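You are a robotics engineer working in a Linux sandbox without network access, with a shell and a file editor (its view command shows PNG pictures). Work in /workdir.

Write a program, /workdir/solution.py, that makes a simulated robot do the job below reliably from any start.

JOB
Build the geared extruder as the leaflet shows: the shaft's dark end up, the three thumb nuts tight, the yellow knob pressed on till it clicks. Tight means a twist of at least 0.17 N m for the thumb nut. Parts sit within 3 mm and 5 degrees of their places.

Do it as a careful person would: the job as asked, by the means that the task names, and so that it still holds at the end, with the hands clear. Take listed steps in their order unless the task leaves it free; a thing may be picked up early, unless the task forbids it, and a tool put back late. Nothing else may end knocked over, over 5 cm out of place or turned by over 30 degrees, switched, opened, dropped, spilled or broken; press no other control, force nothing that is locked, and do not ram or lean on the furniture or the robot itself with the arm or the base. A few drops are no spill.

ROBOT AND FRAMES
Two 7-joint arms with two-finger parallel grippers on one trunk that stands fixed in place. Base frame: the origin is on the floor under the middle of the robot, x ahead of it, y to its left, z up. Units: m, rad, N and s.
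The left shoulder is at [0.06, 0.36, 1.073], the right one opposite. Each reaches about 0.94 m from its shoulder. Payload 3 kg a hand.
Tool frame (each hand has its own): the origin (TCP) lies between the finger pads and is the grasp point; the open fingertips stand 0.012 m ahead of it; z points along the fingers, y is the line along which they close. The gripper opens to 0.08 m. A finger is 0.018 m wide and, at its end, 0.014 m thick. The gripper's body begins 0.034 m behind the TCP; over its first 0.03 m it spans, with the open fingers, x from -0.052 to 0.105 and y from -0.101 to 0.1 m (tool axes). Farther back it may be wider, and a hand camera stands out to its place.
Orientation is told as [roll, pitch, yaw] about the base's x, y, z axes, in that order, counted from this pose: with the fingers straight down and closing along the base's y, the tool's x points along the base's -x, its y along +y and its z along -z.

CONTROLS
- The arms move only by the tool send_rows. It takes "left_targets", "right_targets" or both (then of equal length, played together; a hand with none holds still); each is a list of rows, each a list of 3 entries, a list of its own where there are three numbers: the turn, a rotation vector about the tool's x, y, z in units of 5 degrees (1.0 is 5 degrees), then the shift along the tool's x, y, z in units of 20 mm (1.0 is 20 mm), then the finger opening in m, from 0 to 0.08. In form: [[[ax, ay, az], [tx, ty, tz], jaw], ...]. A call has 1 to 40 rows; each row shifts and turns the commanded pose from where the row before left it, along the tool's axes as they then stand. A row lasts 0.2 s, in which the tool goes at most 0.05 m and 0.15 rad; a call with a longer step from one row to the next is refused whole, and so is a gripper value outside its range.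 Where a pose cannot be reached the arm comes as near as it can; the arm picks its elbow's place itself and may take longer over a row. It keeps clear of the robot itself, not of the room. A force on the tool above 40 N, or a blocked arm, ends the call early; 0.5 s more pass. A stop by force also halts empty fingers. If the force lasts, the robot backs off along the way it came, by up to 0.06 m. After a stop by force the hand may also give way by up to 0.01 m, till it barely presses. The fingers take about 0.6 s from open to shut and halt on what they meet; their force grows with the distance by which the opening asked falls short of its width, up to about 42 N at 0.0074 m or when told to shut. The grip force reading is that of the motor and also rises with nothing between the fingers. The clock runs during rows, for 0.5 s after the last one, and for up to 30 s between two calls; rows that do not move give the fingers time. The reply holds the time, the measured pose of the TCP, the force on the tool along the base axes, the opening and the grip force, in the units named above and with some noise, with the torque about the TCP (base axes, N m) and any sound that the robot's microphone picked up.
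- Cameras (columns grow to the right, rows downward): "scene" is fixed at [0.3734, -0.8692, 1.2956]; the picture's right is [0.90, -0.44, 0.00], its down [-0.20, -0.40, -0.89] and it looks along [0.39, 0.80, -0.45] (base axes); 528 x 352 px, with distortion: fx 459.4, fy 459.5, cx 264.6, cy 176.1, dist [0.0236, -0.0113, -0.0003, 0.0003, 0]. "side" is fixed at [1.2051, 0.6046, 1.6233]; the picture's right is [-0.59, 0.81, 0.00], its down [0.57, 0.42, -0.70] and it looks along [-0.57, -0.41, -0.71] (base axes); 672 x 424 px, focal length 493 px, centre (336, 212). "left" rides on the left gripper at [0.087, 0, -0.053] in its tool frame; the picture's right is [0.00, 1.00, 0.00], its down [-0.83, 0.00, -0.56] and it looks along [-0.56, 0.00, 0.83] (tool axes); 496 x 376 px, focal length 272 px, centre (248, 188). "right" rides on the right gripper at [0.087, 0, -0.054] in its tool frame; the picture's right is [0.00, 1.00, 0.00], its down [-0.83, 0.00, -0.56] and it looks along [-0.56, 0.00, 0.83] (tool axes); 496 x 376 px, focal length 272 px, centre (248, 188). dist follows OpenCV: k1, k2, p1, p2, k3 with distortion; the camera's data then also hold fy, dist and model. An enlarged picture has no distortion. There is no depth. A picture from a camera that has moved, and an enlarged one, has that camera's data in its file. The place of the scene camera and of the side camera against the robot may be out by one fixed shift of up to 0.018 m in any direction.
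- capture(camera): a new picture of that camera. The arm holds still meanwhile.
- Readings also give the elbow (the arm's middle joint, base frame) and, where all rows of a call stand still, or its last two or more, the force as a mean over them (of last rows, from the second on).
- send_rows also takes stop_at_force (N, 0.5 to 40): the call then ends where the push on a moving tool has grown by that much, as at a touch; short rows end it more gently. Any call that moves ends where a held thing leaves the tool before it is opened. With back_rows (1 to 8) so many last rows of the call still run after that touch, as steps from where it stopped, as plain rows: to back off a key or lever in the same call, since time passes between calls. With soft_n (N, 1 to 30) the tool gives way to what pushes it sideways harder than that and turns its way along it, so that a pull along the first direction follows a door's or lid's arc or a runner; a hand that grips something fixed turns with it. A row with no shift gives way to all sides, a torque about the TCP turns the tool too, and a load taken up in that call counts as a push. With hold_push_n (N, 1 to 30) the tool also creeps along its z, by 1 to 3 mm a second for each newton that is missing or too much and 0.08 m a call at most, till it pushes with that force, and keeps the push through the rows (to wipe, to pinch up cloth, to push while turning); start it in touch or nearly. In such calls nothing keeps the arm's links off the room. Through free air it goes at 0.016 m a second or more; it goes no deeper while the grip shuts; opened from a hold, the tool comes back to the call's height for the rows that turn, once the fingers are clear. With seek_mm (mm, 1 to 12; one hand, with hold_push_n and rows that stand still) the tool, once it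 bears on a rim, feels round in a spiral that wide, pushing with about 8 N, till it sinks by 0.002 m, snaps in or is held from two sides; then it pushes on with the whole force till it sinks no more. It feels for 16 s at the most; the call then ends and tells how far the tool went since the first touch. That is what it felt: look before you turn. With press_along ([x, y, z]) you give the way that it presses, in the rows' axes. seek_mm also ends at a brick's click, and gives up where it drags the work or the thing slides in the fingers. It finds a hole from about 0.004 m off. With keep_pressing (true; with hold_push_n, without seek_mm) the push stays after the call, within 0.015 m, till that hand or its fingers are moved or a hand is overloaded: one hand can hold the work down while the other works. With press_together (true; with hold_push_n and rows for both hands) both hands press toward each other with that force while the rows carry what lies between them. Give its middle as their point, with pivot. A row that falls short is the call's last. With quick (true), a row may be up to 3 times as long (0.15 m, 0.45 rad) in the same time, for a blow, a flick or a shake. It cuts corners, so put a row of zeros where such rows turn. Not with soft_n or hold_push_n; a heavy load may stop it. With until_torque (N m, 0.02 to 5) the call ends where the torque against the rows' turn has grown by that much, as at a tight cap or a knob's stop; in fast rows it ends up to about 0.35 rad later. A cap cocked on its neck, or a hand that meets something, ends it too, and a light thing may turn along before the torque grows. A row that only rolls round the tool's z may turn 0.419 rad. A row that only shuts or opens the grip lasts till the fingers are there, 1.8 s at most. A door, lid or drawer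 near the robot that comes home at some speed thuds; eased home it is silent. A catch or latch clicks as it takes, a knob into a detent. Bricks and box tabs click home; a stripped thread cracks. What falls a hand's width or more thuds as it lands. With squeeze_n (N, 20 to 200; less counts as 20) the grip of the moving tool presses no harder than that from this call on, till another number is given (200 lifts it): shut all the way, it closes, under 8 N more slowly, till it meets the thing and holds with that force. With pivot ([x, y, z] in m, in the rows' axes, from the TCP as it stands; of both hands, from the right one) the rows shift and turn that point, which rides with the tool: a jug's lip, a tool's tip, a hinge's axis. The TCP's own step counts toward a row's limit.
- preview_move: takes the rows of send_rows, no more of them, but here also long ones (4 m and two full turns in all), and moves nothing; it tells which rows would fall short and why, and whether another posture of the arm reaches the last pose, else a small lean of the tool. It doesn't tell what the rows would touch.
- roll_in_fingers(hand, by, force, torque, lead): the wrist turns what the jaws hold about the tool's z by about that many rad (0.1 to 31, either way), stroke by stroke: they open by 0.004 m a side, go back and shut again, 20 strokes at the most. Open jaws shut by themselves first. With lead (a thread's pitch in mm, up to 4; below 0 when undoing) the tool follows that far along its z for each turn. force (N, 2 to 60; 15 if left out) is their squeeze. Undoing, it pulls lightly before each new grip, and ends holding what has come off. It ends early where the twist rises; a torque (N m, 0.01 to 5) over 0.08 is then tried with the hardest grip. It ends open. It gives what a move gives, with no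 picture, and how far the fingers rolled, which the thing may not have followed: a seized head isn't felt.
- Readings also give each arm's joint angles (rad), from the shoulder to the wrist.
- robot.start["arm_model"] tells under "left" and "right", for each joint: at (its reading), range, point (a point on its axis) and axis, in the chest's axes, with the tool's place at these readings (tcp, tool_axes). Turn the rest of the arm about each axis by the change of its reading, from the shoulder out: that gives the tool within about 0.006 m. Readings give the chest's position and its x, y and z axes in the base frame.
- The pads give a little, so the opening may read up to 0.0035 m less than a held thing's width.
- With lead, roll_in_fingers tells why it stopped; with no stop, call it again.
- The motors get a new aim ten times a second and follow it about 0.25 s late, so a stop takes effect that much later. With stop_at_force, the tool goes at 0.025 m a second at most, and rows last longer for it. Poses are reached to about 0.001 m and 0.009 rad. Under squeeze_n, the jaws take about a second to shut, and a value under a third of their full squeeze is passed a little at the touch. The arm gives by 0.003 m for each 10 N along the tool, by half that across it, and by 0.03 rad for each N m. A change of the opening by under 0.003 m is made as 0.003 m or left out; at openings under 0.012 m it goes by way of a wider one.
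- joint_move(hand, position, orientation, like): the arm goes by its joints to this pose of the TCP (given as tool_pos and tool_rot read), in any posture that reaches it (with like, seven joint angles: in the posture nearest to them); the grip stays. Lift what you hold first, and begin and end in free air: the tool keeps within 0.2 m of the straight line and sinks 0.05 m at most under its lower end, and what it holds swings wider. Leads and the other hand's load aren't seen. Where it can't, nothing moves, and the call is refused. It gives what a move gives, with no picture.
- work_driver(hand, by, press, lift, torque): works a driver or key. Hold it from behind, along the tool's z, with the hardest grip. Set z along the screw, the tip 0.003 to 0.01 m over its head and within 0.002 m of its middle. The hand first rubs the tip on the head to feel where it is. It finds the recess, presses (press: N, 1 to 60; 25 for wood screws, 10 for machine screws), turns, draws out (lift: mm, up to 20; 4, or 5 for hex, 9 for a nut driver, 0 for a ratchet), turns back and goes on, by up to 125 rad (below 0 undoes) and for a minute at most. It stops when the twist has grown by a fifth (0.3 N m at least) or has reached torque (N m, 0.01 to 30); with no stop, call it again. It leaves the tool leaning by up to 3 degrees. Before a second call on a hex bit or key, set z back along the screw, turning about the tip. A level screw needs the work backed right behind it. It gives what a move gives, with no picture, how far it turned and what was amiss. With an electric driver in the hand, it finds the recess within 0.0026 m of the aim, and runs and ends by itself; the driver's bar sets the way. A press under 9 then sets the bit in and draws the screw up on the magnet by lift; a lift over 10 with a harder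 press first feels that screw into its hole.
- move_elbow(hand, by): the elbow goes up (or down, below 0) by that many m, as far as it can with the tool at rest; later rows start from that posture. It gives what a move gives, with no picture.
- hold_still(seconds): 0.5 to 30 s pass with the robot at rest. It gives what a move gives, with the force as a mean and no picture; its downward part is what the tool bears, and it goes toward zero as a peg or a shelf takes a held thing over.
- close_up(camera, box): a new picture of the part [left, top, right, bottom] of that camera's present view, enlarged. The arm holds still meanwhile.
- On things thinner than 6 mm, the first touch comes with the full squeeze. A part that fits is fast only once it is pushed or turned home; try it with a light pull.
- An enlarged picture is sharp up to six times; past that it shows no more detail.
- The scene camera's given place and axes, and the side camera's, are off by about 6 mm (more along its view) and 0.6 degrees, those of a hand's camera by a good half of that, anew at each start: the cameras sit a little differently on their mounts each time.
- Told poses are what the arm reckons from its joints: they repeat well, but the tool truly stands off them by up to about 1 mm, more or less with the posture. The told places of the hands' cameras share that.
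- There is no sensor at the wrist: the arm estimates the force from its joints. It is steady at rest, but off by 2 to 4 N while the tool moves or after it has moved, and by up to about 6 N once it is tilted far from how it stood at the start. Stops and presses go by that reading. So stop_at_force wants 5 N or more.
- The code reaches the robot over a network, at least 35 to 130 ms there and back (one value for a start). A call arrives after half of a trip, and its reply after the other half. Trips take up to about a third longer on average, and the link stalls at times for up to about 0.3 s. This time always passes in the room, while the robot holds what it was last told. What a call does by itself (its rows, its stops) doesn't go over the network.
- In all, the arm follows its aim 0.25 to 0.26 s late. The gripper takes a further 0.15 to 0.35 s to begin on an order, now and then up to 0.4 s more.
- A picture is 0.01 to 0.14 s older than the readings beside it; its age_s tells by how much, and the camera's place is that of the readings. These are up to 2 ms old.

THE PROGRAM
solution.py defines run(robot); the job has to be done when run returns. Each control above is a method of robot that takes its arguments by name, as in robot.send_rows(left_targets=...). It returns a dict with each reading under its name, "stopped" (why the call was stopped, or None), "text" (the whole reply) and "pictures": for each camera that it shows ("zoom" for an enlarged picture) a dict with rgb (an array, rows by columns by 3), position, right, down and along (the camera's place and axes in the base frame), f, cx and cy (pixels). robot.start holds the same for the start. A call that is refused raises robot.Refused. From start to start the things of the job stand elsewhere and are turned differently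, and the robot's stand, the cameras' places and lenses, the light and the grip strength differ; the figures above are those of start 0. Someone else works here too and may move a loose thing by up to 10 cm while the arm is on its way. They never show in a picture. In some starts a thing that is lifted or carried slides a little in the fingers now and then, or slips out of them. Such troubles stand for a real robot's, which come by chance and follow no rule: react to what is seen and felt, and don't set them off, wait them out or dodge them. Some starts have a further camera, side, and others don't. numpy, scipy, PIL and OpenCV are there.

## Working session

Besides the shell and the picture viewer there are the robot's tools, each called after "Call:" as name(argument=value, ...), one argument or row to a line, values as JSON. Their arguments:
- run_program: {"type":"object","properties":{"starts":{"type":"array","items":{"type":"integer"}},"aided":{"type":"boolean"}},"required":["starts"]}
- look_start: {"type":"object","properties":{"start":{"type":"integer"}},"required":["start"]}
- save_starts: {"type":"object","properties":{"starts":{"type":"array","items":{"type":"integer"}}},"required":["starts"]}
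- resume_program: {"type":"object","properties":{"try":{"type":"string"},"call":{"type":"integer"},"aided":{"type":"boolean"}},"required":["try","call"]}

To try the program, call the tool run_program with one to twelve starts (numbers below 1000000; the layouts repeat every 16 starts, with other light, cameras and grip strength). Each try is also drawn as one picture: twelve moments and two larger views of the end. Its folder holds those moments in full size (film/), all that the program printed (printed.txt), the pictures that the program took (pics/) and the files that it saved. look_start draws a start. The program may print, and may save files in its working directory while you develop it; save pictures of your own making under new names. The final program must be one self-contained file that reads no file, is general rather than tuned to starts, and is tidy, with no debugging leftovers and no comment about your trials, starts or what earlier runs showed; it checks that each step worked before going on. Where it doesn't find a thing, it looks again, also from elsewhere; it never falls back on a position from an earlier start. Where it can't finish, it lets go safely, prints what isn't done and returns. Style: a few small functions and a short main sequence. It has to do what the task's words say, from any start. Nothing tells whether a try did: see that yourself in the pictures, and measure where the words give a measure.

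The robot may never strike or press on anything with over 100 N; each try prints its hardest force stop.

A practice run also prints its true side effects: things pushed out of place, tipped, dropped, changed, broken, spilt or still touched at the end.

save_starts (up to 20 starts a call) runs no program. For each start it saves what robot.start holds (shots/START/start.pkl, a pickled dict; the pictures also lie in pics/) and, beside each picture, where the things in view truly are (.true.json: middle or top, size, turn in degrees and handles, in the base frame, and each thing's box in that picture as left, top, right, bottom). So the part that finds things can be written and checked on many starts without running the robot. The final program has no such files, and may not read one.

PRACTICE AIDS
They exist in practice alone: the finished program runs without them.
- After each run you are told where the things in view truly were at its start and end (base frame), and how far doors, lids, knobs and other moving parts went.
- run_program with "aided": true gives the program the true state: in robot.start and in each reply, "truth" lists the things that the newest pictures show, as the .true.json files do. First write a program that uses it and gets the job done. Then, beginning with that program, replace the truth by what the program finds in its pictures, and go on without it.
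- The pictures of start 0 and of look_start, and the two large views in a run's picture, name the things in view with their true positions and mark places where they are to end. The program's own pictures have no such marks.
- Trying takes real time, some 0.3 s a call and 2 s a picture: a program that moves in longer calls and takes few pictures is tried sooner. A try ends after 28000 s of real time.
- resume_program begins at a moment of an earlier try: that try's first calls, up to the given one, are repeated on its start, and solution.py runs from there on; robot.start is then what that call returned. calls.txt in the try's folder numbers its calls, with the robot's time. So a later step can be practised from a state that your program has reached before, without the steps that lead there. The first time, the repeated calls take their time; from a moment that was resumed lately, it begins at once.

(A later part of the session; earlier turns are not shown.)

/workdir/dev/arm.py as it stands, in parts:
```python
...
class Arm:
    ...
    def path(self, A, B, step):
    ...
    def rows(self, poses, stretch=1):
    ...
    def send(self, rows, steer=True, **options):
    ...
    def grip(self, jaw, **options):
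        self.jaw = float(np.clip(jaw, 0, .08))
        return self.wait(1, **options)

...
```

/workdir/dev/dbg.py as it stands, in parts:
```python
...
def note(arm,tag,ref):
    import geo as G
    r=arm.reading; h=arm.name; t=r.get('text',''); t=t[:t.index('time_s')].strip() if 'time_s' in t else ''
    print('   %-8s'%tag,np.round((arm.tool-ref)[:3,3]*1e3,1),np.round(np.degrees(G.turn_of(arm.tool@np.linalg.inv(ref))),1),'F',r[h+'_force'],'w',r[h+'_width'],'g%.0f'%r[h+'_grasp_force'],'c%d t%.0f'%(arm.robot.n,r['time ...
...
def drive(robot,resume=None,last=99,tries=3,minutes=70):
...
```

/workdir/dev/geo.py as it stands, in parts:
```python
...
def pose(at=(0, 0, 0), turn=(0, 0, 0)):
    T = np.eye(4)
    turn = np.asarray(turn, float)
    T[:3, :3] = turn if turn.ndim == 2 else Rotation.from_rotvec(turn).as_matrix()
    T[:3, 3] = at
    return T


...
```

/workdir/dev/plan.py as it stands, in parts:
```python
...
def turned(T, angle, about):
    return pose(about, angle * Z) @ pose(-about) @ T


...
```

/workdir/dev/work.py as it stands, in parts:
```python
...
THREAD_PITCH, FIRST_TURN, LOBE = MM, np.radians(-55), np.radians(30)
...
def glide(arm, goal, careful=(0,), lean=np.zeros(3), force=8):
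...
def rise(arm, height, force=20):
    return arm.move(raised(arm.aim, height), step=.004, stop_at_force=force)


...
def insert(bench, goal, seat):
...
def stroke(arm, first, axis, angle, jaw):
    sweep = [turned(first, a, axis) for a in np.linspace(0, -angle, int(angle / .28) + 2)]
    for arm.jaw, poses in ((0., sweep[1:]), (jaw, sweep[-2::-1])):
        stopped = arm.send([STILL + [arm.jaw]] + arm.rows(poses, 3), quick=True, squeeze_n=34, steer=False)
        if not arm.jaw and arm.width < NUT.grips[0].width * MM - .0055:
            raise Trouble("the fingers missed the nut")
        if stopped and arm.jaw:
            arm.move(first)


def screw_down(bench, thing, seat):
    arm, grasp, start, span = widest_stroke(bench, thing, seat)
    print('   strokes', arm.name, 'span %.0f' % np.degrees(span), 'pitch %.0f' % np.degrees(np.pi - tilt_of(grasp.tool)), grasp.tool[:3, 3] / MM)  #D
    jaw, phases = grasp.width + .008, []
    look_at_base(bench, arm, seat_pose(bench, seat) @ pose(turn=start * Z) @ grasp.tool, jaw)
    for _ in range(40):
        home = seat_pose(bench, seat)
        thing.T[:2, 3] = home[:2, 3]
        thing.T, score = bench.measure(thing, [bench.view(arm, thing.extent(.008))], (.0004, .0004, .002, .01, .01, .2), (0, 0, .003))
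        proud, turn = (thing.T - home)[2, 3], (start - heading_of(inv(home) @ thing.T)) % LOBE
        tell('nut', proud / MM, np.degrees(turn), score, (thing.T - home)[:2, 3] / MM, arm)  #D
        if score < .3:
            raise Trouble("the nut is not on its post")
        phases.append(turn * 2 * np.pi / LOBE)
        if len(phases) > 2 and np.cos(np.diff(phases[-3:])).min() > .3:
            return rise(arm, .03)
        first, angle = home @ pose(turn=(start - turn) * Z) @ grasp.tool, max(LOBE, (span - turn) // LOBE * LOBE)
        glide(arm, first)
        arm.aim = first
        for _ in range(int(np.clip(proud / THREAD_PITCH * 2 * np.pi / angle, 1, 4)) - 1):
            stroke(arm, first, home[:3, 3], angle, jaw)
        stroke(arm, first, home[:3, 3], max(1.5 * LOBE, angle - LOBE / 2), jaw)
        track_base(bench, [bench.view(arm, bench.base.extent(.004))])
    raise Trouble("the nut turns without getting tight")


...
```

```bash
cd /workdir; dev/lg 036_start67 . | cut -c1-140; cat runs/036_start67/printed.txt | tail -5
```

```text
04:03:02
thumb nut direct right cost 4.1 g 1.3 tilt 0>0 lean 29>29 w23 tcp [-3.4 -0.9 19.6] z 51.6 closing -135 call 457
 f001_nut score 0.64 moved [-1.4 0.49 -0.16] tilt 0.0
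 f002_base score 0.54 moved [-0.42 -0.67 -0.34] tilt 0.3
 f003_nut score 0.58 moved [0.01 -0.1 -0.42] tilt 0.6
 in hand [0.26 -0.08 0.34] [0.03 0.09 0. ]
 lean [0. 0. 0.] drop 6.0
 lined 6 [-0.1 0.2 -0.2] [0.2 0.1 0.1] F [2.6, -0.1, 2.6] w 0.0225 g23 c474
 slid [0.6 -0.2 -0.5] [0.3 0.1 0.1] F [0.9, -2.0, 1.8] w 0.0225 g23 c475
 started [-2.4 -2.8 5.5] [0.4 -0.1 64.8] F [1.8, -1.3, 3.0] w 0.0225 g23 c476
 f005_nut score 0.71 moved [0.19 -0.25 5.68] tilt 0.1
 seated at [0.27 0.18 5.68]
 strokes left span 100 pitch 12 [-2.49 -0.67 16.9 ]
 f007_nut score 0.60 moved [0.1 -0.13 0.04] tilt 0.2
 nut left 5.72 phase 4.4 score 0.60 [0.1 -0.1] c488 t869 04:04:58
 f009_nut score 0.55 moved [-0.07 0.21 -0.79] tilt 0.2
 nut left 4.93 phase 17.8 score 0.55 [-0.1 0.2] c499 t892 04:06:51
 f011_nut score 0.60 moved [-0.05 0.65 -0.29] tilt 0.2
 nut left 4.64 phase 4.6 score 0.60 [-0.1 0.6] c510 t909 04:08:38
 f013_nut score 0.53 moved [-0.03 0.18 -1.09] tilt 0.2
 nut left 3.55 phase 21.5 score 0.53 [-0. 0.2] c521 t931 04:10:48
 f015_nut score 0.69 moved [-0.03 0.41 -0.63] tilt 0.2
 nut left 2.92 phase 6.6 score 0.69 [-0. 0.4] c532 t951 04:12:35
 f017_nut score 0.61 moved [0.03 -0.05 -1.1 ] tilt 0.2
 nut left 1.82 phase 22.6 score 0.61 [0. -0.1] c543 t971 04:14:25
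 f019_nut score 0.70 moved [0.01 0.04 -0.53] tilt 0.2
 nut left 1.28 phase 9.7 score 0.70 [0. 0.] c554 t989 04:16:18
 f021_nut score 0.61 moved [0.04 -0.04 -1. ] tilt 0.1
 nut left 0.29 phase 25.1 score 0.61 [0. -0.] c565 t1009 04:18:35
 f023_nut score 0.75 moved [-0.02 0.05 -0.08] tilt 0.1
 nut left 0.21 phase 10.0 score 0.75 [-0. 0.1] c570 t1015 04:18:54
 f025_nut score 0.58 moved [-0.07 0.33 0.27] tilt 0.3
 nut left 0.48 phase 0.2 score 0.58 [-0.1 0.3] c575 t1021 04:19:15
 f027_nut score 0.55 moved [0.08 -0.15 -0.13] tilt 0.2
 nut left 0.34 phase 0.5 score 0.55 [0.1 -0.1] c580 t1028 04:19:47
 f029_nut score 0.52 moved [0.04 -0. 0.01] tilt 0.2
 nut left 0.35 phase 1.1 score 0.52 [0. -0.] c585 t1034 04:20:12
 f031_nut score 0.65 moved [0.54 0.26 0.29] tilt 0.6
 seated at [-0.27 0.54 0.29]
== checkpoint 12 call 590 t 1041
thumb nut staging right cost 18.5 g 1.8 tilt 180>105 lean 52>23 w23 tcp [-4.6 -1.2 -1.6] z -42.7 closing 0 call 590
 f032_nut score 0.66 moved [0.06 0.58 0.01] tilt 178.3
 set down [-0.8 0.2 1. ] [-0.1 -0.2 0.2] F [1.3, 0.2, 3.1] w 0.023 g24 c602
 v033_nut score 0.39 like 0.00 weight 5 at [649.7 -64.6 760.8] tilt 4.4 low 15.0
The thumb nut: it does not come to stand upright.
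 v034_nut score 0.80 like 0.00 weight 24 at [661.5 -60.5 747.9] tilt 0.0 low 2.6
thumb nut direct left cost 1.0 g 0.8 tilt 0>0 lean 0>0 w23 tcp [0. 0. 16.8] z 51.6 closing -165 call 616
 f035_nut score 0.58 moved [1.05 -0.04 -0.91] tilt 0.4
 f037_nut score 0.42 moved [-0.17 0.09 -0.25] tilt 0.6
 in hand [0.14 0.13 0.25] [0.12 0.69 0.6 ]
 lean [0. 0. 0.] drop 6.0
 lined 7 [0.2 0.2 0.1] [-0.3 -0.1 -0.1] F [0.7, -1.0, 0.3] w 0.0232 g23 c632
 slid [-0. -0.2 0.4] [-0.2 -0. -0.1] F [0.3, 0.1, 1.5] w 0.0232 g23 c633
 started [0.2 -0.3 6.2] [-0.1 0. 34.6] F [0.6, -0.3, 3.8] w 0.0232 g23 c634
 f039_nut score 0.60 moved [0.43 -0.04 5.91] tilt 0.2
 seated at [0.03 0.45 5.91]
 strokes left span 230 pitch 0 [0. 0. 15.3]
 f041_nut score 0.58 moved [0. 0.04 0.53] tilt 0.2
 nut left 6.44 phase 5.6 score 0.58 [0. 0.] c645 t1138 04:22:29
 f043_nut score 0.49 moved [-0.06 0.01 -2.52] tilt 0.1
 nut left 3.91 phase 20.2 score 0.49 [-0.1 0. ] c656 t1178 04:25:12
 f045_nut score 0.53 moved [-0.03 0.05 -1.83] tilt 0.0
 nut left 2.09 phase 7.1 score 0.53 [-0. 0.] c667 t1209 04:27:37
 f047_nut score 0.56 moved [-0.17 0.3 -1.73] tilt 0.4
 nut left 0.35 phase 2.5 score 0.56 [-0.2 0.3] c676 t1236 04:29:39
 f049_nut score 0.54 moved [0.03 -0.09 0.19] tilt 0.2
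 nut left 0.55 phase 6.5 score 0.54 [0. -0.1] c681 t1245 04:30:17
 f051_nut score 0.56 moved [0.33 -0.05 0.39] tilt 0.4
 seated at [0.05 0.34 0.39]
== checkpoint 13 call 686 t 1252
thumb nut staging right cost 1.1 g 0.9 tilt 0>0 lean 0>0 w23 tcp [0. 0. 18.] z -57.8 closing -134 call 686
 f052_nut score 0.61 moved [0.52 0.61 -0.75] tilt 0.1
 set down [0.4 0.2 0.5] [0.2 -0.2 -0. ] F [2.3, 0.6, 2.3] w 0.023 g23 c697
thumb nut direct left cost 1.1 g 0.8 tilt 0>0 lean 0>0 w23 tcp [0. 0. 16.8] z 51.6 closing 165 call 699
 f053_nut score 0.62 moved [-0.03 -0.46 0.32] tilt 0.2
 f055_nut score 0.42 moved [-0.25 0.2 -0.46] tilt 0.7
 in hand [0.3 0.12 0.46] [-0. -0.42 0.22]
 lean [0. 0. 0.] drop 6.0
 lined 6 [-0.2 0. -0.2] [0. -0.1 -0.2] F [0.6, -0.7, 0.2] w 0.023 g23 c716
 slid [-0.2 0.4 -0.2] [0.1 -0.1 0.3] F [0.9, 1.2, -2.0] w 0.0232 g24 c717
 started [-0. 0.7 5.5] [-0.5 -0.3 5.5] F [-1.2, 1.0, 3.6] w 0.0232 g23 c718
 f057_nut score 0.63 moved [0.3 0.16 6.06] tilt 0.3
 seated at [-0.17 0.34 6.06]
 strokes left span 230 pitch 0 [0. 0. 15.3]
 f059_nut score 0.60 moved [0.04 0.04 0.44] tilt 0.4
 nut left 6.50 phase 17.2 score 0.60 [0. 0.] c729 t1329 04:32:11
 f061_nut score 0.50 moved [-0.06 0.07 -2.26] tilt 0.1
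 nut left 4.24 phase 3.4 score 0.50 [-0.1 0.1] c740 t1369 04:34:51
 f063_nut score 0.55 moved [-0.02 -0.01 -2.43] tilt 0.1
 nut left 1.81 phase 20.0 score 0.55 [-0. -0.] c751 t1405 04:38:02
 f065_nut score 0.55 moved [-0.05 0.23 -1.16] tilt 0.1
 nut left 0.65 phase 13.8 score 0.55 [-0.1 0.2] c760 t1429 04:39:58
 f067_nut score 0.51 moved [-0.06 0.18 -0.18] tilt 0.3
 nut left 0.47 phase 18.7 score 0.51 [-0.1 0.2] c765 t1438 04:40:41
 f069_nut score 0.46 moved [0.04 0.01 0.3 ] tilt 0.2
 nut left 0.77 phase 19.1 score 0.46 [0. 0.] c770 t1448 04:41:24
 f071_nut score 0.63 moved [0.46 0.16 0.4 ] tilt 0.5
 seated at [-0.17 0.45 0.39]
== checkpoint 14 call 775 t 1455
knob direct left cost 2.9 g 1.9 tilt 0>0 lean 16>16 w25 tcp [-3.2 -1.3 24.4] z 48.5 closing -158 call 775
 f072_knob score 0.58 moved [0.77 -1.63 -0.23] tilt 0.1
 f074_shaft score 0.69 moved [0.01 -0.01 0.02] tilt 0.3
 f075_knob score 0.48 moved [-0.07 0.08 -0.39] tilt 0.5
 in hand [0.14 0.1 0.37] [0.13 -0.24 0.08]
 lean [0.51 -0.19 0. ] drop -0.0
 lined 2 [0.1 0.2 -0.1] [-0.2 -0.1 -0.1] F [1.1, 0.0, 1.1] w 0.0245 g23 c795
 slid [-0.4 0. -0.9] [-0.2 -0.1 -0.1] F [0.3, -1.3, 1.2] w 0.0245 g23 c796
 [call 798 says: heard: snap]
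 shoved [0.1 -0.4 -1.8] [-0. -0. 0.] F [0.8, 0.0, 3.7] w 0.0248 g24 c798
 f077_knob score 0.66 moved [0.33 -0.34 -0.21] tilt 0.6
 seated at [0.34 0.34 -0.21]
== checkpoint 15 call 804 t 1496
ALL DONE
04:43:23 44.09749754
```

View /workdir/runs/036_start67/film.png

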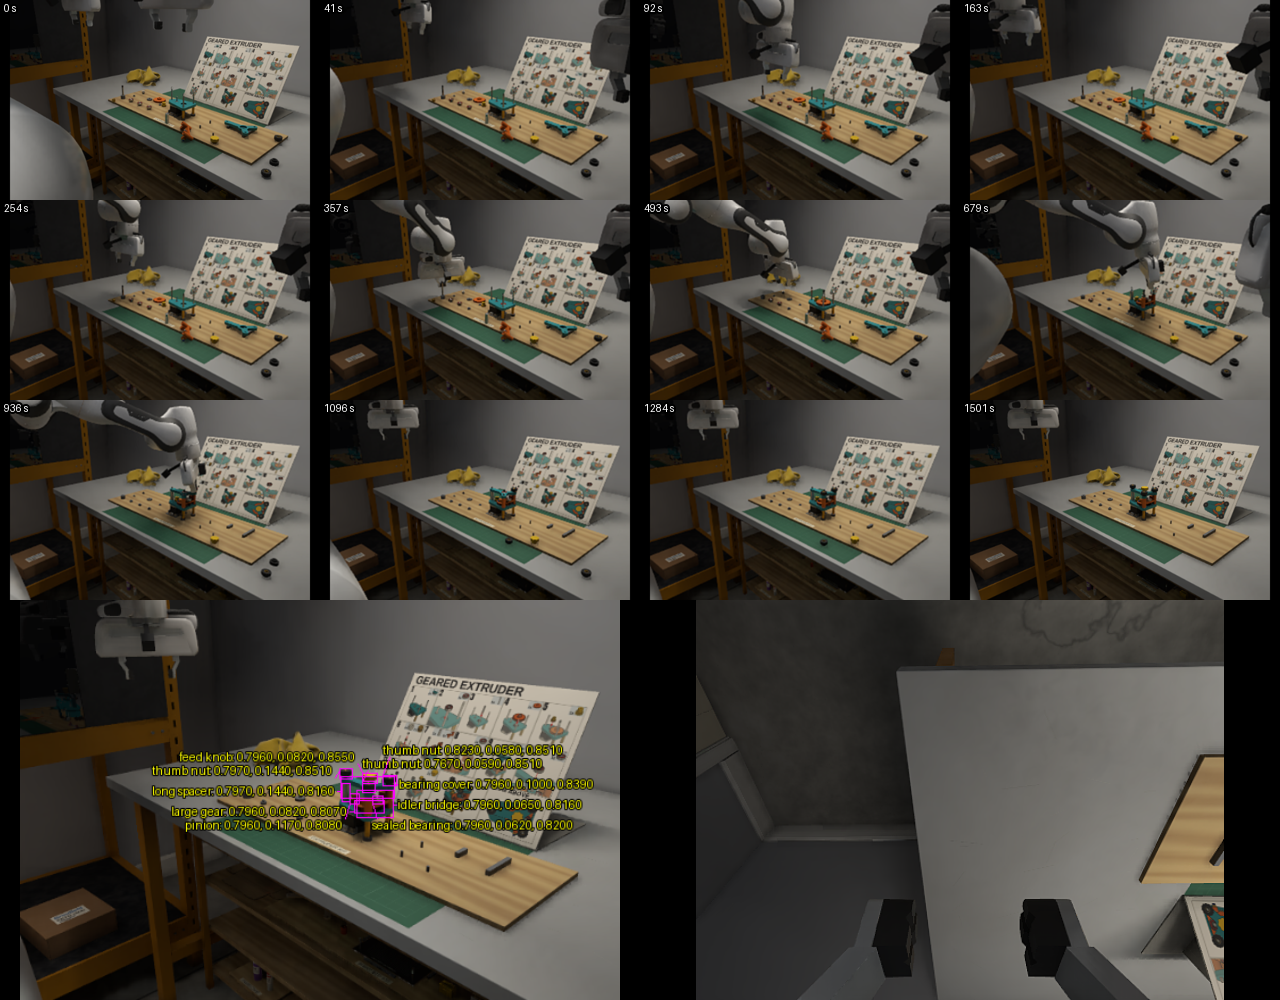

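```bash
cd /workdir/dev; python3 - <<'EOF'
def sub(f,a,b):
    s=open(f).read(); assert s.count(a)==1,(f,a,s.count(a)); open(f,'w').write(s.replace(a,b))
sub('work.py','''def screw_down(bench, thing, seat):''','''def bears_twist(arm, first, axis, jaw):
    arm.grip(0, squeeze_n=NUT_SQUEEZE)
    before = arm.reading[arm.name + '_wrist_torque']  #D
    stopped = arm.send(arm.rows([turned(first, a, axis) for a in np.linspace(0, -LOBE, 16)]), until_torque=TWIST)
    note(arm, 'twist %s > %s' % (before, arm.reading[arm.name + '_wrist_torque']), first)  #D
    arm.grip(jaw)
    return stopped


def screw_down(bench, thing, seat):''')
sub('work.py','''        if len(phases) > 2 and np.cos(np.diff(phases[-3:])).min() > .3:
            return rise(arm, .03)
        first, angle = home @ pose(turn=(start - turn) * Z) @ grasp.tool, max(LOBE, (span - turn) // LOBE * LOBE)
        glide(arm, first)
        arm.aim = first
''','''        first, angle = home @ pose(turn=(start - turn) * Z) @ grasp.tool, max(LOBE, (span - turn) // LOBE * LOBE)
        glide(arm, first)
        arm.aim = first
        if len(phases) > 2 and np.cos(np.diff(phases[-3:])).min() > .3:
            bears_twist(arm, first, home[:3, 3], jaw)
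            return rise(arm, .03)
''')
sub('work.py','quick=True, squeeze_n=34,','quick=True, squeeze_n=NUT_SQUEEZE,')
sub('work.py','''RUB = ''','''NUT_SQUEEZE, TWIST = 34, .22
RUB = ''')
EOF
cat > /workdir/solution.py <<'EOF'
import sys; sys.path.insert(0,'/workdir/dev')
from dbg import drive
def run(robot):
    drive(robot, tries=6, minutes=170)
EOF
python3 -c "import work"
```

```text
(no output)
```

Call:
run_program(
  starts=[80,81,82,83,84,85,86,90,91,93,94,95],
)

```text
start 80: the program ran to its end; ended at 2156 s after 1155 calls; force stops 3, the hardest at 43 N; side effects: none; picture: runs/037_start80/film.png
truly, at the start (base frame, m): sealed bearing middle [0.745, 0.125, 0.758], turned -90.0 degrees; sealed bearing middle [0.745, 0.185, 0.758], turned -90.0 degrees; sealed bearing middle [0.745, 0.245, 0.758], turned -90.0 degrees; drive shaft middle [0.745, 0.305, 0.78], turned -90.0 degrees; large gear middle [0.815, 0.242, 0.76], turned -76.0 degrees; pinion middle [0.707, 0.194, 0.758], turned 47.0 degrees; brass drive roller middle [0.804, 0.343, 0.754], turned 28.0 degrees; nylon sleeve middle [0.855, 0.295, 0.759], turned -90.0 degrees; idler bridge middle [0.811, 0.099, 0.767], turned 77.0 degrees; long spacer middle [0.728, -0.172, 0.767], turned -161.0 degrees; bearing cover middle [0.835, -0.224, 0.763], turned -90.0 degrees; thumb nut middle [0.679, -0.359, 0.747], turned -39.0 degrees; thumb nut middle [0.815, -0.346, 0.756], turned 158.0 degrees; thumb nut middle [0.934, -0.41, 0.747], turned -14.0 degrees; feed knob middle [0.681, -0.118, 0.751], turned 52.0 degrees; extruder base middle [0.795, 0.004, 0.8], turned -90.0 degrees
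truly, at the end (base frame, m): sealed bearing middle [0.795, -0.035, 0.796], turned -114.0 degrees; sealed bearing middle [0.794, -0.055, 0.821], turned -24.0 degrees; sealed bearing middle [0.794, -0.035, 0.841], turned 28.0 degrees; drive shaft middle [0.794, -0.035, 0.823], turned 30.0 degrees; large gear middle [0.795, -0.035, 0.807], turned 178.0 degrees; pinion middle [0.795, 0.0, 0.808], turned 132.0 degrees; brass drive roller middle [0.795, -0.035, 0.821], turned 110.0 degrees; nylon sleeve middle [0.795, -0.035, 0.83], turned -160.0 degrees; idler bridge middle [0.794, -0.052, 0.816], turned -91.0 degrees; long spacer middle [0.796, 0.026, 0.816], turned 162.0 degrees; bearing cover middle [0.795, -0.017, 0.839], turned -91.0 degrees; thumb nut middle [0.766, -0.059, 0.851], turned -67.0 degrees; thumb nut middle [0.822, -0.06, 0.851], turned 82.0 degrees; thumb nut middle [0.796, 0.027, 0.851], turned 86.0 degrees; feed knob middle [0.794, -0.035, 0.855], turned -136.0 degrees

start 81: the program ran to its end; ended at 1787 s after 994 calls; force stops 3, the hardest at 44 N; side effects: none; picture: runs/037_start81/film.png
truly, at the start (base frame, m): sealed bearing middle [0.745, 0.025, 0.758], turned -90.0 degrees; sealed bearing middle [0.745, 0.085, 0.758], turned -90.0 degrees; sealed bearing middle [0.745, 0.145, 0.758], turned -90.0 degrees; drive shaft middle [0.745, 0.205, 0.78], turned -90.0 degrees; large gear middle [0.845, 0.13, 0.76], turned -141.0 degrees; pinion middle [0.715, -0.016, 0.758], turned -158.0 degrees; brass drive roller middle [0.658, 0.186, 0.746], turned 81.0 degrees; nylon sleeve middle [0.855, 0.195, 0.759], turned -90.0 degrees; idler bridge middle [0.668, -0.242, 0.752], turned 0.0 degrees; long spacer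 middle [0.704, -0.071, 0.767], turned 148.0 degrees; bearing cover middle [0.835, -0.324, 0.763], turned -90.0 degrees; thumb nut middle [0.747, -0.5, 0.747], turned -145.0 degrees; thumb nut middle [0.918, -0.392, 0.756], turned -128.0 degrees; thumb nut middle [0.656, -0.392, 0.747], turned -95.0 degrees; feed knob middle [0.693, -0.142, 0.757], turned -79.0 degrees; extruder base middle [0.795, -0.096, 0.8], turned -90.0 degrees
truly, at the end (base frame, m): sealed bearing middle [0.792, -0.108, 0.796], turned -60.0 degrees; sealed bearing middle [0.792, -0.128, 0.82], turned -173.0 degrees; sealed bearing middle [0.792, -0.108, 0.841], turned -37.0 degrees; drive shaft middle [0.792, -0.108, 0.823], turned -3.0 degrees; large gear middle [0.792, -0.108, 0.807], turned 142.0 degrees; pinion middle [0.792, -0.073, 0.808], turned 154.0 degrees; brass drive roller middle [0.792, -0.108, 0.821], turned 52.0 degrees; nylon sleeve middle [0.792, -0.108, 0.83], turned -87.0 degrees; idler bridge middle [0.792, -0.125, 0.816], turned -90.0 degrees; long spacer middle [0.792, -0.047, 0.816], turned -144.0 degrees; bearing cover middle [0.792, -0.09, 0.839], turned -90.0 degrees; thumb nut middle [0.792, -0.046, 0.851], turned 83.0 degrees; thumb nut middle [0.82, -0.132, 0.851], turned -130.0 degrees; thumb nut middle [0.764, -0.132, 0.851], turned 85.0 degrees; feed knob middle [0.792, -0.108, 0.855], turned 90.0 degrees

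start 82: the program ran to its end; ended at 460 s after 234 calls; force stops 0; side effects: none; picture: runs/037_start82/film.png
truly, at the start (base frame, m): sealed bearing middle [0.745, 0.025, 0.758], turned -90.0 degrees; sealed bearing middle [0.745, 0.085, 0.758], turned -90.0 degrees; sealed bearing middle [0.745, 0.145, 0.758], turned -90.0 degrees; drive shaft middle [0.745, 0.205, 0.78], turned -90.0 degrees; large gear middle [0.819, 0.072, 0.76], turned 116.0 degrees; pinion middle [0.702, 0.139, 0.758], turned -37.0 degrees; brass drive roller middle [0.655, 0.21, 0.746], turned -24.0 degrees; nylon sleeve middle [0.855, 0.195, 0.759], turned -90.0 degrees; idler bridge middle [0.681, -0.28, 0.756], turned -99.0 degrees; long spacer middle [0.7, -0.246, 0.767], turned -114.0 degrees; bearing cover middle [0.835, -0.324, 0.763], turned -90.0 degrees; thumb nut middle [0.85, -0.49, 0.747], turned -2.0 degrees; thumb nut middle [0.731, -0.496, 0.747], turned -137.0 degrees; thumb nut middle [0.895, -0.414, 0.756], turned 14.0 degrees; feed knob middle [0.764, -0.335, 0.757], turned -15.0 degrees; extruder base middle [0.795, -0.096, 0.8], turned -90.0 degrees
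truly, at the end (base frame, m): sealed bearing middle [0.745, 0.025, 0.758], turned -90.0 degrees; sealed bearing middle [0.745, 0.085, 0.758], turned -90.0 degrees; sealed bearing middle [0.745, 0.145, 0.758], turned -90.0 degrees; drive shaft middle [0.745, 0.205, 0.78], turned -90.0 degrees; large gear middle [0.819, 0.072, 0.76], turned 116.0 degrees; pinion middle [0.702, 0.139, 0.758], turned -37.0 degrees; brass drive roller middle [0.655, 0.21, 0.746], turned -24.0 degrees; nylon sleeve middle [0.855, 0.195, 0.759], turned -90.0 degrees; idler bridge middle [0.681, -0.28, 0.756], turned -99.0 degrees; long spacer middle [0.7, -0.246, 0.767], turned -114.0 degrees; bearing cover middle [0.835, -0.324, 0.763], turned -90.0 degrees; thumb nut middle [0.85, -0.49, 0.747], turned -2.0 degrees; thumb nut middle [0.731, -0.496, 0.747], turned -137.0 degrees; thumb nut middle [0.895, -0.414, 0.756], turned 14.0 degrees; feed knob middle [0.764, -0.335, 0.757], turned -15.0 degrees

start 83: the program ran to its end; ended at 1653 s after 955 calls; force stops 5, the hardest at 46 N; side effects: none; picture: runs/037_start83/film.png
truly, at the start (base frame, m): sealed bearing middle [0.745, 0.225, 0.758], turned -90.0 degrees; sealed bearing middle [0.745, 0.285, 0.758], turned -90.0 degrees; sealed bearing middle [0.745, 0.345, 0.758], turned -90.0 degrees; drive shaft middle [0.745, 0.405, 0.78], turned -90.0 degrees; large gear middle [0.841, 0.268, 0.757], turned -105.0 degrees; pinion middle [0.81, 0.207, 0.758], turned -94.0 degrees; brass drive roller middle [0.693, 0.402, 0.754], turned 39.0 degrees; nylon sleeve middle [0.855, 0.395, 0.759], turned -90.0 degrees; idler bridge middle [0.687, -0.023, 0.756], turned -53.0 degrees; long spacer middle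 [0.704, 0.08, 0.767], turned -12.0 degrees; bearing cover middle [0.835, -0.124, 0.763], turned -90.0 degrees; thumb nut middle [0.676, -0.302, 0.747], turned 175.0 degrees; thumb nut middle [0.743, -0.292, 0.747], turned 70.0 degrees; thumb nut middle [0.862, -0.247, 0.756], turned -176.0 degrees; feed knob middle [0.709, -0.121, 0.757], turned -71.0 degrees; extruder base middle [0.795, 0.104, 0.8], turned -90.0 degrees
truly, at the end (base frame, m): sealed bearing middle [0.794, 0.083, 0.795], turned -119.0 degrees; sealed bearing middle [0.795, 0.063, 0.82], turned -60.0 degrees; sealed bearing middle [0.794, 0.083, 0.842], turned -90.0 degrees; drive shaft middle [0.794, 0.083, 0.823], turned -155.0 degrees; large gear middle [0.794, 0.083, 0.807], turned -100.0 degrees; pinion middle [0.794, 0.118, 0.808], turned -93.0 degrees; brass drive roller middle [0.794, 0.083, 0.82], turned 123.0 degrees; nylon sleeve middle [0.794, 0.083, 0.83], turned -99.0 degrees; idler bridge middle [0.794, 0.066, 0.816], turned -90.0 degrees; long spacer middle [0.794, 0.144, 0.816], turned -125.0 degrees; bearing cover middle [0.794, 0.101, 0.839], turned -90.0 degrees; thumb nut middle [0.794, 0.145, 0.851], turned -150.0 degrees; thumb nut middle [0.766, 0.059, 0.851], turned 89.0 degrees; thumb nut middle [0.822, 0.059, 0.851], turned 150.0 degrees; feed knob middle [0.794, 0.083, 0.855], turned 0.0 degrees

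start 84: the program ran to its end; ended at 1662 s after 947 calls; force stops 3, the hardest at 44 N; side effects: none; picture: runs/037_start84/film.png
truly, at the start (base frame, m): sealed bearing middle [0.745, 0.025, 0.758], turned -90.0 degrees; sealed bearing middle [0.745, 0.085, 0.758], turned -90.0 degrees; sealed bearing middle [0.745, 0.145, 0.758], turned -90.0 degrees; drive shaft middle [0.745, 0.205, 0.78], turned -90.0 degrees; large gear middle [0.68, 0.02, 0.755], turned 19.0 degrees; pinion middle [0.693, -0.143, 0.758], turned -84.0 degrees; brass drive roller middle [0.801, 0.264, 0.746], turned -123.0 degrees; nylon sleeve middle [0.855, 0.195, 0.759], turned -90.0 degrees; idler bridge middle [0.785, -0.22, 0.767], turned -90.0 degrees; long spacer middle [0.704, -0.197, 0.767], turned -159.0 degrees; bearing cover middle [0.835, -0.324, 0.763], turned -90.0 degrees; thumb nut middle [0.711, -0.505, 0.747], turned -22.0 degrees; thumb nut middle [0.763, -0.386, 0.756], turned -123.0 degrees; thumb nut middle [0.745, -0.428, 0.756], turned -174.0 degrees; feed knob middle [0.699, -0.323, 0.757], turned 57.0 degrees; extruder base middle [0.795, -0.096, 0.8], turned -90.0 degrees
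truly, at the end (base frame, m): sealed bearing middle [0.797, -0.111, 0.795], turned -59.0 degrees; sealed bearing middle [0.797, -0.13, 0.821], turned 116.0 degrees; sealed bearing middle [0.797, -0.111, 0.841], turned -114.0 degrees; drive shaft middle [0.797, -0.111, 0.823], turned 169.0 degrees; large gear middle [0.797, -0.111, 0.807], turned -173.0 degrees; pinion middle [0.796, -0.076, 0.808], turned -84.0 degrees; brass drive roller middle [0.797, -0.111, 0.82], turned -69.0 degrees; nylon sleeve middle [0.797, -0.111, 0.83], turned -69.0 degrees; idler bridge middle [0.797, -0.128, 0.816], turned -90.0 degrees; long spacer middle [0.797, -0.049, 0.816], turned -176.0 degrees; bearing cover middle [0.797, -0.092, 0.839], turned -90.0 degrees; thumb nut middle [0.796, -0.049, 0.851], turned -68.0 degrees; thumb nut middle [0.825, -0.135, 0.851], turned 160.0 degrees; thumb nut middle [0.769, -0.135, 0.851], turned 161.0 degrees; feed knob middle [0.797, -0.111, 0.855], turned -90.0 degrees

start 85: the program ran to its end; ended at 821 s after 498 calls; force stops 1, the hardest at 41 N; side effects: none; picture: runs/037_start85/film.png
truly, at the start (base frame, m): sealed bearing middle [0.745, 0.125, 0.758], turned -90.0 degrees; sealed bearing middle [0.745, 0.185, 0.758], turned -90.0 degrees; sealed bearing middle [0.745, 0.245, 0.758], turned -90.0 degrees; drive shaft middle [0.745, 0.305, 0.78], turned -90.0 degrees; large gear middle [0.82, 0.21, 0.763], turned -90.0 degrees; pinion middle [0.661, -0.081, 0.749], turned -96.0 degrees; brass drive roller middle [0.631, 0.354, 0.746], turned 149.0 degrees; nylon sleeve middle [0.855, 0.295, 0.759], turned -90.0 degrees; idler bridge middle [0.694, 0.009, 0.756], turned -84.0 degrees; long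 spacer middle [0.792, -0.123, 0.767], turned -28.0 degrees; bearing cover middle [0.835, -0.224, 0.763], turned -90.0 degrees; thumb nut middle [0.895, -0.365, 0.749], turned 153.0 degrees; thumb nut middle [0.706, -0.276, 0.756], turned -5.0 degrees; thumb nut middle [0.773, -0.399, 0.747], turned 153.0 degrees; feed knob middle [0.75, -0.223, 0.757], turned -177.0 degrees; extruder base middle [0.795, 0.004, 0.8], turned -90.0 degrees
truly, at the end (base frame, m): sealed bearing middle [0.796, -0.015, 0.796], turned -44.0 degrees; sealed bearing middle [0.746, 0.185, 0.758], turned -90.0 degrees; sealed bearing middle [0.746, 0.245, 0.758], turned -90.0 degrees; drive shaft middle [0.796, -0.015, 0.823], turned 177.0 degrees; large gear middle [0.796, -0.015, 0.807], turned -101.0 degrees; pinion middle [0.639, -0.093, 0.749], turned 66.0 degrees; brass drive roller middle [0.631, 0.354, 0.746], turned 149.0 degrees; nylon sleeve middle [0.856, 0.295, 0.759], turned -90.0 degrees; idler bridge middle [0.694, 0.009, 0.756], turned -84.0 degrees; long spacer middle [0.793, -0.123, 0.767], turned -28.0 degrees; bearing cover middle [0.835, -0.224, 0.763], turned -90.0 degrees; thumb nut middle [0.895, -0.365, 0.749], turned 153.0 degrees; thumb nut middle [0.707, -0.276, 0.756], turned -5.0 degrees; thumb nut middle [0.773, -0.399, 0.747], turned 153.0 degrees; feed knob middle [0.751, -0.223, 0.757], turned -177.0 degrees; extruder base middle [0.796, 0.004, 0.8], turned -90.0 degrees

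start 86: the program ran to its end; ended at 856 s after 488 calls; force stops 2, the hardest at 43 N; side effects: extruder spacer is still touched; picture: runs/037_start86/film.png
truly, at the start (base frame, m): sealed bearing middle [0.745, 0.125, 0.758], turned -90.0 degrees; sealed bearing middle [0.745, 0.185, 0.758], turned -90.0 degrees; sealed bearing middle [0.745, 0.245, 0.758], turned -90.0 degrees; drive shaft middle [0.745, 0.305, 0.78], turned -90.0 degrees; large gear middle [0.85, 0.241, 0.757], turned -172.0 degrees; pinion middle [0.698, 0.111, 0.758], turned 34.0 degrees; brass drive roller middle [0.756, 0.278, 0.754], turned -79.0 degrees; nylon sleeve middle [0.855, 0.295, 0.759], turned -90.0 degrees; idler bridge middle [0.669, 0.023, 0.754], turned 19.0 degrees; long spacer middle [0.662, -0.197, 0.746], turned 97.0 degrees; bearing cover middle [0.835, -0.224, 0.763], turned -90.0 degrees; thumb nut middle [0.682, -0.293, 0.751], turned 64.0 degrees; thumb nut middle [0.765, -0.297, 0.756], turned 87.0 degrees; thumb nut middle [0.743, -0.362, 0.751], turned 55.0 degrees; feed knob middle [0.697, -0.176, 0.757], turned -156.0 degrees; extruder base middle [0.795, 0.004, 0.8], turned -90.0 degrees
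truly, at the end (base frame, m): sealed bearing middle [0.798, -0.018, 0.796], turned -34.0 degrees; sealed bearing middle [0.748, 0.183, 0.758], turned -90.0 degrees; sealed bearing middle [0.748, 0.243, 0.758], turned -90.0 degrees; drive shaft middle [0.799, -0.018, 0.823], turned -176.0 degrees; large gear middle [0.798, -0.018, 0.807], turned -173.0 degrees; pinion middle [0.798, 0.017, 0.808], turned -56.0 degrees; brass drive roller middle [0.799, -0.018, 0.821], turned 7.0 degrees; nylon sleeve middle [0.799, -0.018, 0.83], turned -165.0 degrees; idler bridge middle [0.669, 0.023, 0.754], turned 19.0 degrees; long spacer middle [0.768, 0.064, 0.899], turned 142.0 degrees; bearing cover middle [0.837, -0.227, 0.763], turned -90.0 degrees; thumb nut middle [0.682, -0.293, 0.751], turned 63.0 degrees; thumb nut middle [0.767, -0.299, 0.756], turned 87.0 degrees; thumb nut middle [0.743, -0.364, 0.751], turned 46.0 degrees; feed knob middle [0.7, -0.178, 0.757], turned -156.0 degrees; extruder base middle [0.798, 0.001, 0.8], turned -90.0 degrees

start 90: the program ran to its end; ended at 2002 s after 1158 calls; force stops 4, the hardest at 53 N; side effects: extruder nut0 is still touched; picture: runs/037_start90/film.png
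truly, at the start (base frame, m): sealed bearing middle [0.745, 0.075, 0.758], turned -90.0 degrees; sealed bearing middle [0.745, 0.135, 0.758], turned -90.0 degrees; sealed bearing middle [0.745, 0.195, 0.758], turned -90.0 degrees; drive shaft middle [0.745, 0.255, 0.78], turned -90.0 degrees; large gear middle [0.695, -0.046, 0.757], turned 84.0 degrees; pinion middle [0.8, 0.142, 0.758], turned 72.0 degrees; brass drive roller middle [0.706, 0.258, 0.754], turned -112.0 degrees; nylon sleeve middle [0.855, 0.245, 0.759], turned -90.0 degrees; idler bridge middle [0.692, -0.164, 0.767], turned -8.0 degrees; long spacer middle [0.774, -0.243, 0.767], turned 71.0 degrees; bearing cover middle [0.835, -0.274, 0.763], turned -90.0 degrees; thumb nut middle [0.793, -0.437, 0.747], turned -127.0 degrees; thumb nut middle [0.866, -0.413, 0.749], turned -102.0 degrees; thumb nut middle [0.725, -0.356, 0.756], turned 118.0 degrees; feed knob middle [0.77, -0.302, 0.757], turned -93.0 degrees
truly, at the end (base frame, m): sealed bearing middle [0.669, -0.074, 0.792], turned 2.0 degrees; sealed bearing middle [0.668, -0.094, 0.817], turned 51.0 degrees; sealed bearing middle [0.661, -0.075, 0.837], turned 49.0 degrees; drive shaft middle [0.664, -0.075, 0.819], turned -59.0 degrees; large gear middle [0.666, -0.074, 0.803], turned 76.0 degrees; pinion middle [0.66, -0.04, 0.804], turned -15.0 degrees; brass drive roller middle [0.664, -0.074, 0.816], turned 77.0 degrees; nylon sleeve middle [0.662, -0.075, 0.825], turned -161.0 degrees; idler bridge middle [0.668, -0.091, 0.812], turned -79.0 degrees; long spacer middle [0.654, -0.014, 0.812], turned 48.0 degrees; bearing cover middle [0.658, -0.057, 0.835], turned -80.0 degrees; thumb nut middle [0.647, -0.014, 0.846],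 turned -64.0 degrees; thumb nut middle [0.636, -0.104, 0.841], turned -83.0 degrees; thumb nut middle [0.69, -0.094, 0.851], turned -24.0 degrees; feed knob middle [0.76, -0.319, 0.757], turned -95.0 degrees; extruder base middle [0.665, -0.055, 0.796], turned -80.0 degrees

start 91: the program ran to its end; ended at 801 s after 533 calls; force stops 0; side effects: none; picture: runs/037_start91/film.png
truly, at the start (base frame, m): sealed bearing middle [0.745, 0.075, 0.758], turned -90.0 degrees; sealed bearing middle [0.745, 0.135, 0.758], turned -90.0 degrees; sealed bearing middle [0.745, 0.195, 0.758], turned -90.0 degrees; drive shaft middle [0.745, 0.255, 0.78], turned -90.0 degrees; large gear middle [0.846, 0.088, 0.757], turned -67.0 degrees; pinion middle [0.66, -0.092, 0.749], turned -52.0 degrees; brass drive roller middle [0.792, 0.205, 0.754], turned -109.0 degrees; nylon sleeve middle [0.855, 0.245, 0.759], turned -90.0 degrees; idler bridge middle [0.676, -0.017, 0.756], turned 86.0 degrees; long spacer middle [0.696, -0.307, 0.767], turned 68.0 degrees; bearing cover middle [0.835, -0.274, 0.763], turned -90.0 degrees; thumb nut middle [0.793, -0.443, 0.747], turned -132.0 degrees; thumb nut middle [0.695, -0.361, 0.756], turned -63.0 degrees; thumb nut middle [0.746, -0.367, 0.756], turned 81.0 degrees; feed knob middle [0.741, -0.289, 0.757], turned 64.0 degrees; extruder base middle [0.795, -0.046, 0.8], turned -90.0 degrees
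truly, at the end (base frame, m): sealed bearing middle [0.795, -0.064, 0.796], turned 25.0 degrees; sealed bearing middle [0.745, 0.136, 0.758], turned -90.0 degrees; sealed bearing middle [0.745, 0.196, 0.758], turned -90.0 degrees; drive shaft middle [0.795, -0.064, 0.823], turned 23.0 degrees; large gear middle [0.795, -0.064, 0.807], turned -92.0 degrees; pinion middle [0.795, -0.029, 0.808], turned -79.0 degrees; brass drive roller middle [0.792, 0.205, 0.754], turned -110.0 degrees; nylon sleeve middle [0.855, 0.245, 0.759], turned -90.0 degrees; idler bridge middle [0.676, -0.017, 0.756], turned 86.0 degrees; long spacer middle [0.695, -0.306, 0.767], turned 68.0 degrees; bearing cover middle [0.834, -0.274, 0.763], turned -90.0 degrees; thumb nut middle [0.793, -0.443, 0.747], turned -132.0 degrees; thumb nut middle [0.694, -0.36, 0.756], turned -63.0 degrees; thumb nut middle [0.745, -0.366, 0.756], turned 81.0 degrees; feed knob middle [0.74, -0.288, 0.757], turned 63.0 degrees; yellow towel middle [1.025, 0.439, 0.765], its own corners [[1.055, 0.539, 0.748], [0.955, 0.458, 0.741], [0.999, 0.318, 0.743], [1.074, 0.486, 0.755]], 20% lying open

start 93: the program ran to its end; ended at 976 s after 587 calls; force stops 1, the hardest at 43 N; side effects: extruder spacer on the floor; picture: runs/037_start93/film.png
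truly, at the start (base frame, m): sealed bearing middle [0.745, 0.175, 0.758], turned -90.0 degrees; sealed bearing middle [0.745, 0.235, 0.758], turned -90.0 degrees; sealed bearing middle [0.745, 0.295, 0.758], turned -90.0 degrees; drive shaft middle [0.745, 0.355, 0.78], turned -90.0 degrees; large gear middle [0.825, 0.22, 0.757], turned -166.0 degrees; pinion middle [0.658, 0.04, 0.749], turned -114.0 degrees; brass drive roller middle [0.656, 0.308, 0.746], turned -36.0 degrees; nylon sleeve middle [0.855, 0.345, 0.759], turned -90.0 degrees; idler bridge middle [0.698, -0.033, 0.767], turned -170.0 degrees; long spacer middle [0.701, -0.149, 0.767], turned -69.0 degrees; bearing cover middle [0.835, -0.174, 0.763], turned -90.0 degrees; thumb nut middle [0.923, -0.318, 0.75], turned 11.0 degrees; thumb nut middle [0.763, -0.258, 0.756], turned -160.0 degrees; thumb nut middle [0.929, -0.255, 0.749], turned -30.0 degrees; feed knob middle [0.704, -0.21, 0.757], turned 12.0 degrees; extruder base middle [0.795, 0.054, 0.8], turned -90.0 degrees
truly, at the end (base frame, m): sealed bearing middle [0.794, 0.038, 0.801], turned -60.0 degrees; sealed bearing middle [0.746, 0.234, 0.758], turned -90.0 degrees; sealed bearing middle [0.746, 0.294, 0.758], turned -90.0 degrees; drive shaft middle [0.794, 0.042, 0.828], turned -171.0 degrees; large gear middle [0.794, 0.04, 0.813], turned -132.0 degrees; pinion middle [0.793, 0.075, 0.81], turned -82.0 degrees; brass drive roller middle [0.794, 0.041, 0.826], turned 108.0 degrees; nylon sleeve middle [0.794, 0.042, 0.835], turned -117.0 degrees; idler bridge middle [0.699, -0.033, 0.767], turned -170.0 degrees; long spacer middle [-0.174, 0.286, 0.006], turned 120.0 degrees; bearing cover middle [0.836, -0.175, 0.763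], turned -90.0 degrees; thumb nut middle [0.923, -0.318, 0.75], turned 11.0 degrees; thumb nut middle [0.764, -0.259, 0.756], turned -160.0 degrees; thumb nut middle [0.929, -0.255, 0.749], turned -28.0 degrees; feed knob middle [0.705, -0.211, 0.757], turned 12.0 degrees

start 94: the program ran to its end; ended at 1882 s after 1066 calls; force stops 2, the hardest at 42 N; side effects: none; picture: runs/037_start94/film.png
truly, at the start (base frame, m): sealed bearing middle [0.745, 0.125, 0.758], turned -90.0 degrees; sealed bearing middle [0.745, 0.185, 0.758], turned -90.0 degrees; sealed bearing middle [0.745, 0.245, 0.758], turned -90.0 degrees; drive shaft middle [0.745, 0.305, 0.78], turned -90.0 degrees; large gear middle [0.807, 0.172, 0.757], turned -172.0 degrees; pinion middle [0.692, 0.01, 0.758], turned -38.0 degrees; brass drive roller middle [0.855, 0.396, 0.746], turned -30.0 degrees; nylon sleeve middle [0.855, 0.295, 0.759], turned -90.0 degrees; idler bridge middle [0.785, -0.12, 0.767], turned -90.0 degrees; long spacer middle [0.762, -0.165, 0.767], turned -30.0 degrees; bearing cover middle [0.835, -0.224, 0.763], turned -90.0 degrees; thumb nut middle [0.707, -0.351, 0.756], turned 162.0 degrees; thumb nut middle [0.656, -0.293, 0.747], turned -118.0 degrees; thumb nut middle [0.927, -0.378, 0.747], turned -26.0 degrees; feed knob middle [0.673, -0.069, 0.751], turned 165.0 degrees
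truly, at the end (base frame, m): sealed bearing middle [0.793, -0.036, 0.796], turned -69.0 degrees; sealed bearing middle [0.792, -0.056, 0.821], turned 45.0 degrees; sealed bearing middle [0.793, -0.037, 0.841], turned 59.0 degrees; drive shaft middle [0.793, -0.037, 0.823], turned 176.0 degrees; large gear middle [0.793, -0.037, 0.807], turned -103.0 degrees; pinion middle [0.794, -0.002, 0.808], turned -116.0 degrees; brass drive roller middle [0.793, -0.037, 0.821], turned -68.0 degrees; nylon sleeve middle [0.793, -0.037, 0.83], turned 174.0 degrees; idler bridge middle [0.792, -0.054, 0.816], turned -92.0 degrees; long spacer middle [0.795, 0.025, 0.816], turned -55.0 degrees; bearing cover middle [0.794, -0.018, 0.839], turned -92.0 degrees; thumb nut middle [0.764, -0.06, 0.851], turned 49.0 degrees; thumb nut middle [0.82, -0.061, 0.851], turned 111.0 degrees; thumb nut middle [0.795, 0.025, 0.851], turned -9.0 degrees; feed knob middle [0.793, -0.037, 0.855], turned -2.0 degrees

start 95: the program ran to its end; ended at 1956 s after 1110 calls; force stops 12, the hardest at 44 N; side effects: none; picture: runs/037_start95/film.png
truly, at the start (base frame, m): sealed bearing middle [0.745, 0.025, 0.758], turned -90.0 degrees; sealed bearing middle [0.745, 0.085, 0.758], turned -90.0 degrees; sealed bearing middle [0.745, 0.145, 0.758], turned -90.0 degrees; drive shaft middle [0.745, 0.205, 0.78], turned -90.0 degrees; large gear middle [0.691, -0.114, 0.757], turned -29.0 degrees; pinion middle [0.694, 0.008, 0.758], turned -115.0 degrees; brass drive roller middle [0.759, 0.313, 0.746], turned 65.0 degrees; nylon sleeve middle [0.855, 0.195, 0.759], turned -90.0 degrees; idler bridge middle [0.698, -0.338, 0.767], turned 10.0 degrees; long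 spacer middle [0.67, -0.215, 0.746], turned 94.0 degrees; bearing cover middle [0.835, -0.324, 0.763], turned -90.0 degrees; thumb nut middle [0.795, -0.447, 0.756], turned 178.0 degrees; thumb nut middle [0.703, -0.464, 0.749], turned 85.0 degrees; thumb nut middle [0.656, -0.441, 0.747], turned -114.0 degrees; feed knob middle [0.754, -0.282, 0.758], turned 55.0 degrees; extruder base middle [0.795, -0.096, 0.8], turned -90.0 degrees
truly, at the end (base frame, m): sealed bearing middle [0.798, -0.113, 0.795], turned -60.0 degrees; sealed bearing middle [0.798, -0.133, 0.821], turned 114.0 degrees; sealed bearing middle [0.797, -0.113, 0.841], turned 71.0 degrees; drive shaft middle [0.798, -0.113, 0.823], turned -22.0 degrees; large gear middle [0.798, -0.113, 0.807], turned 64.0 degrees; pinion middle [0.798, -0.078, 0.808], turned 110.0 degrees; brass drive roller middle [0.798, -0.113, 0.82], turned 140.0 degrees; nylon sleeve middle [0.798, -0.113, 0.83], turned -148.0 degrees; idler bridge middle [0.798, -0.13, 0.816], turned -90.0 degrees; long spacer middle [0.798, -0.051, 0.816], turned -89.0 degrees; bearing cover middle [0.797, -0.095, 0.839], turned -91.0 degrees; thumb nut middle [0.826, -0.137, 0.851], turned 156.0 degrees; thumb nut middle [0.798, -0.051, 0.851], turned -20.0 degrees; thumb nut middle [0.77, -0.137, 0.851], turned 148.0 degrees; feed knob middle [0.798, -0.113, 0.855], turned -1.0 degrees
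```

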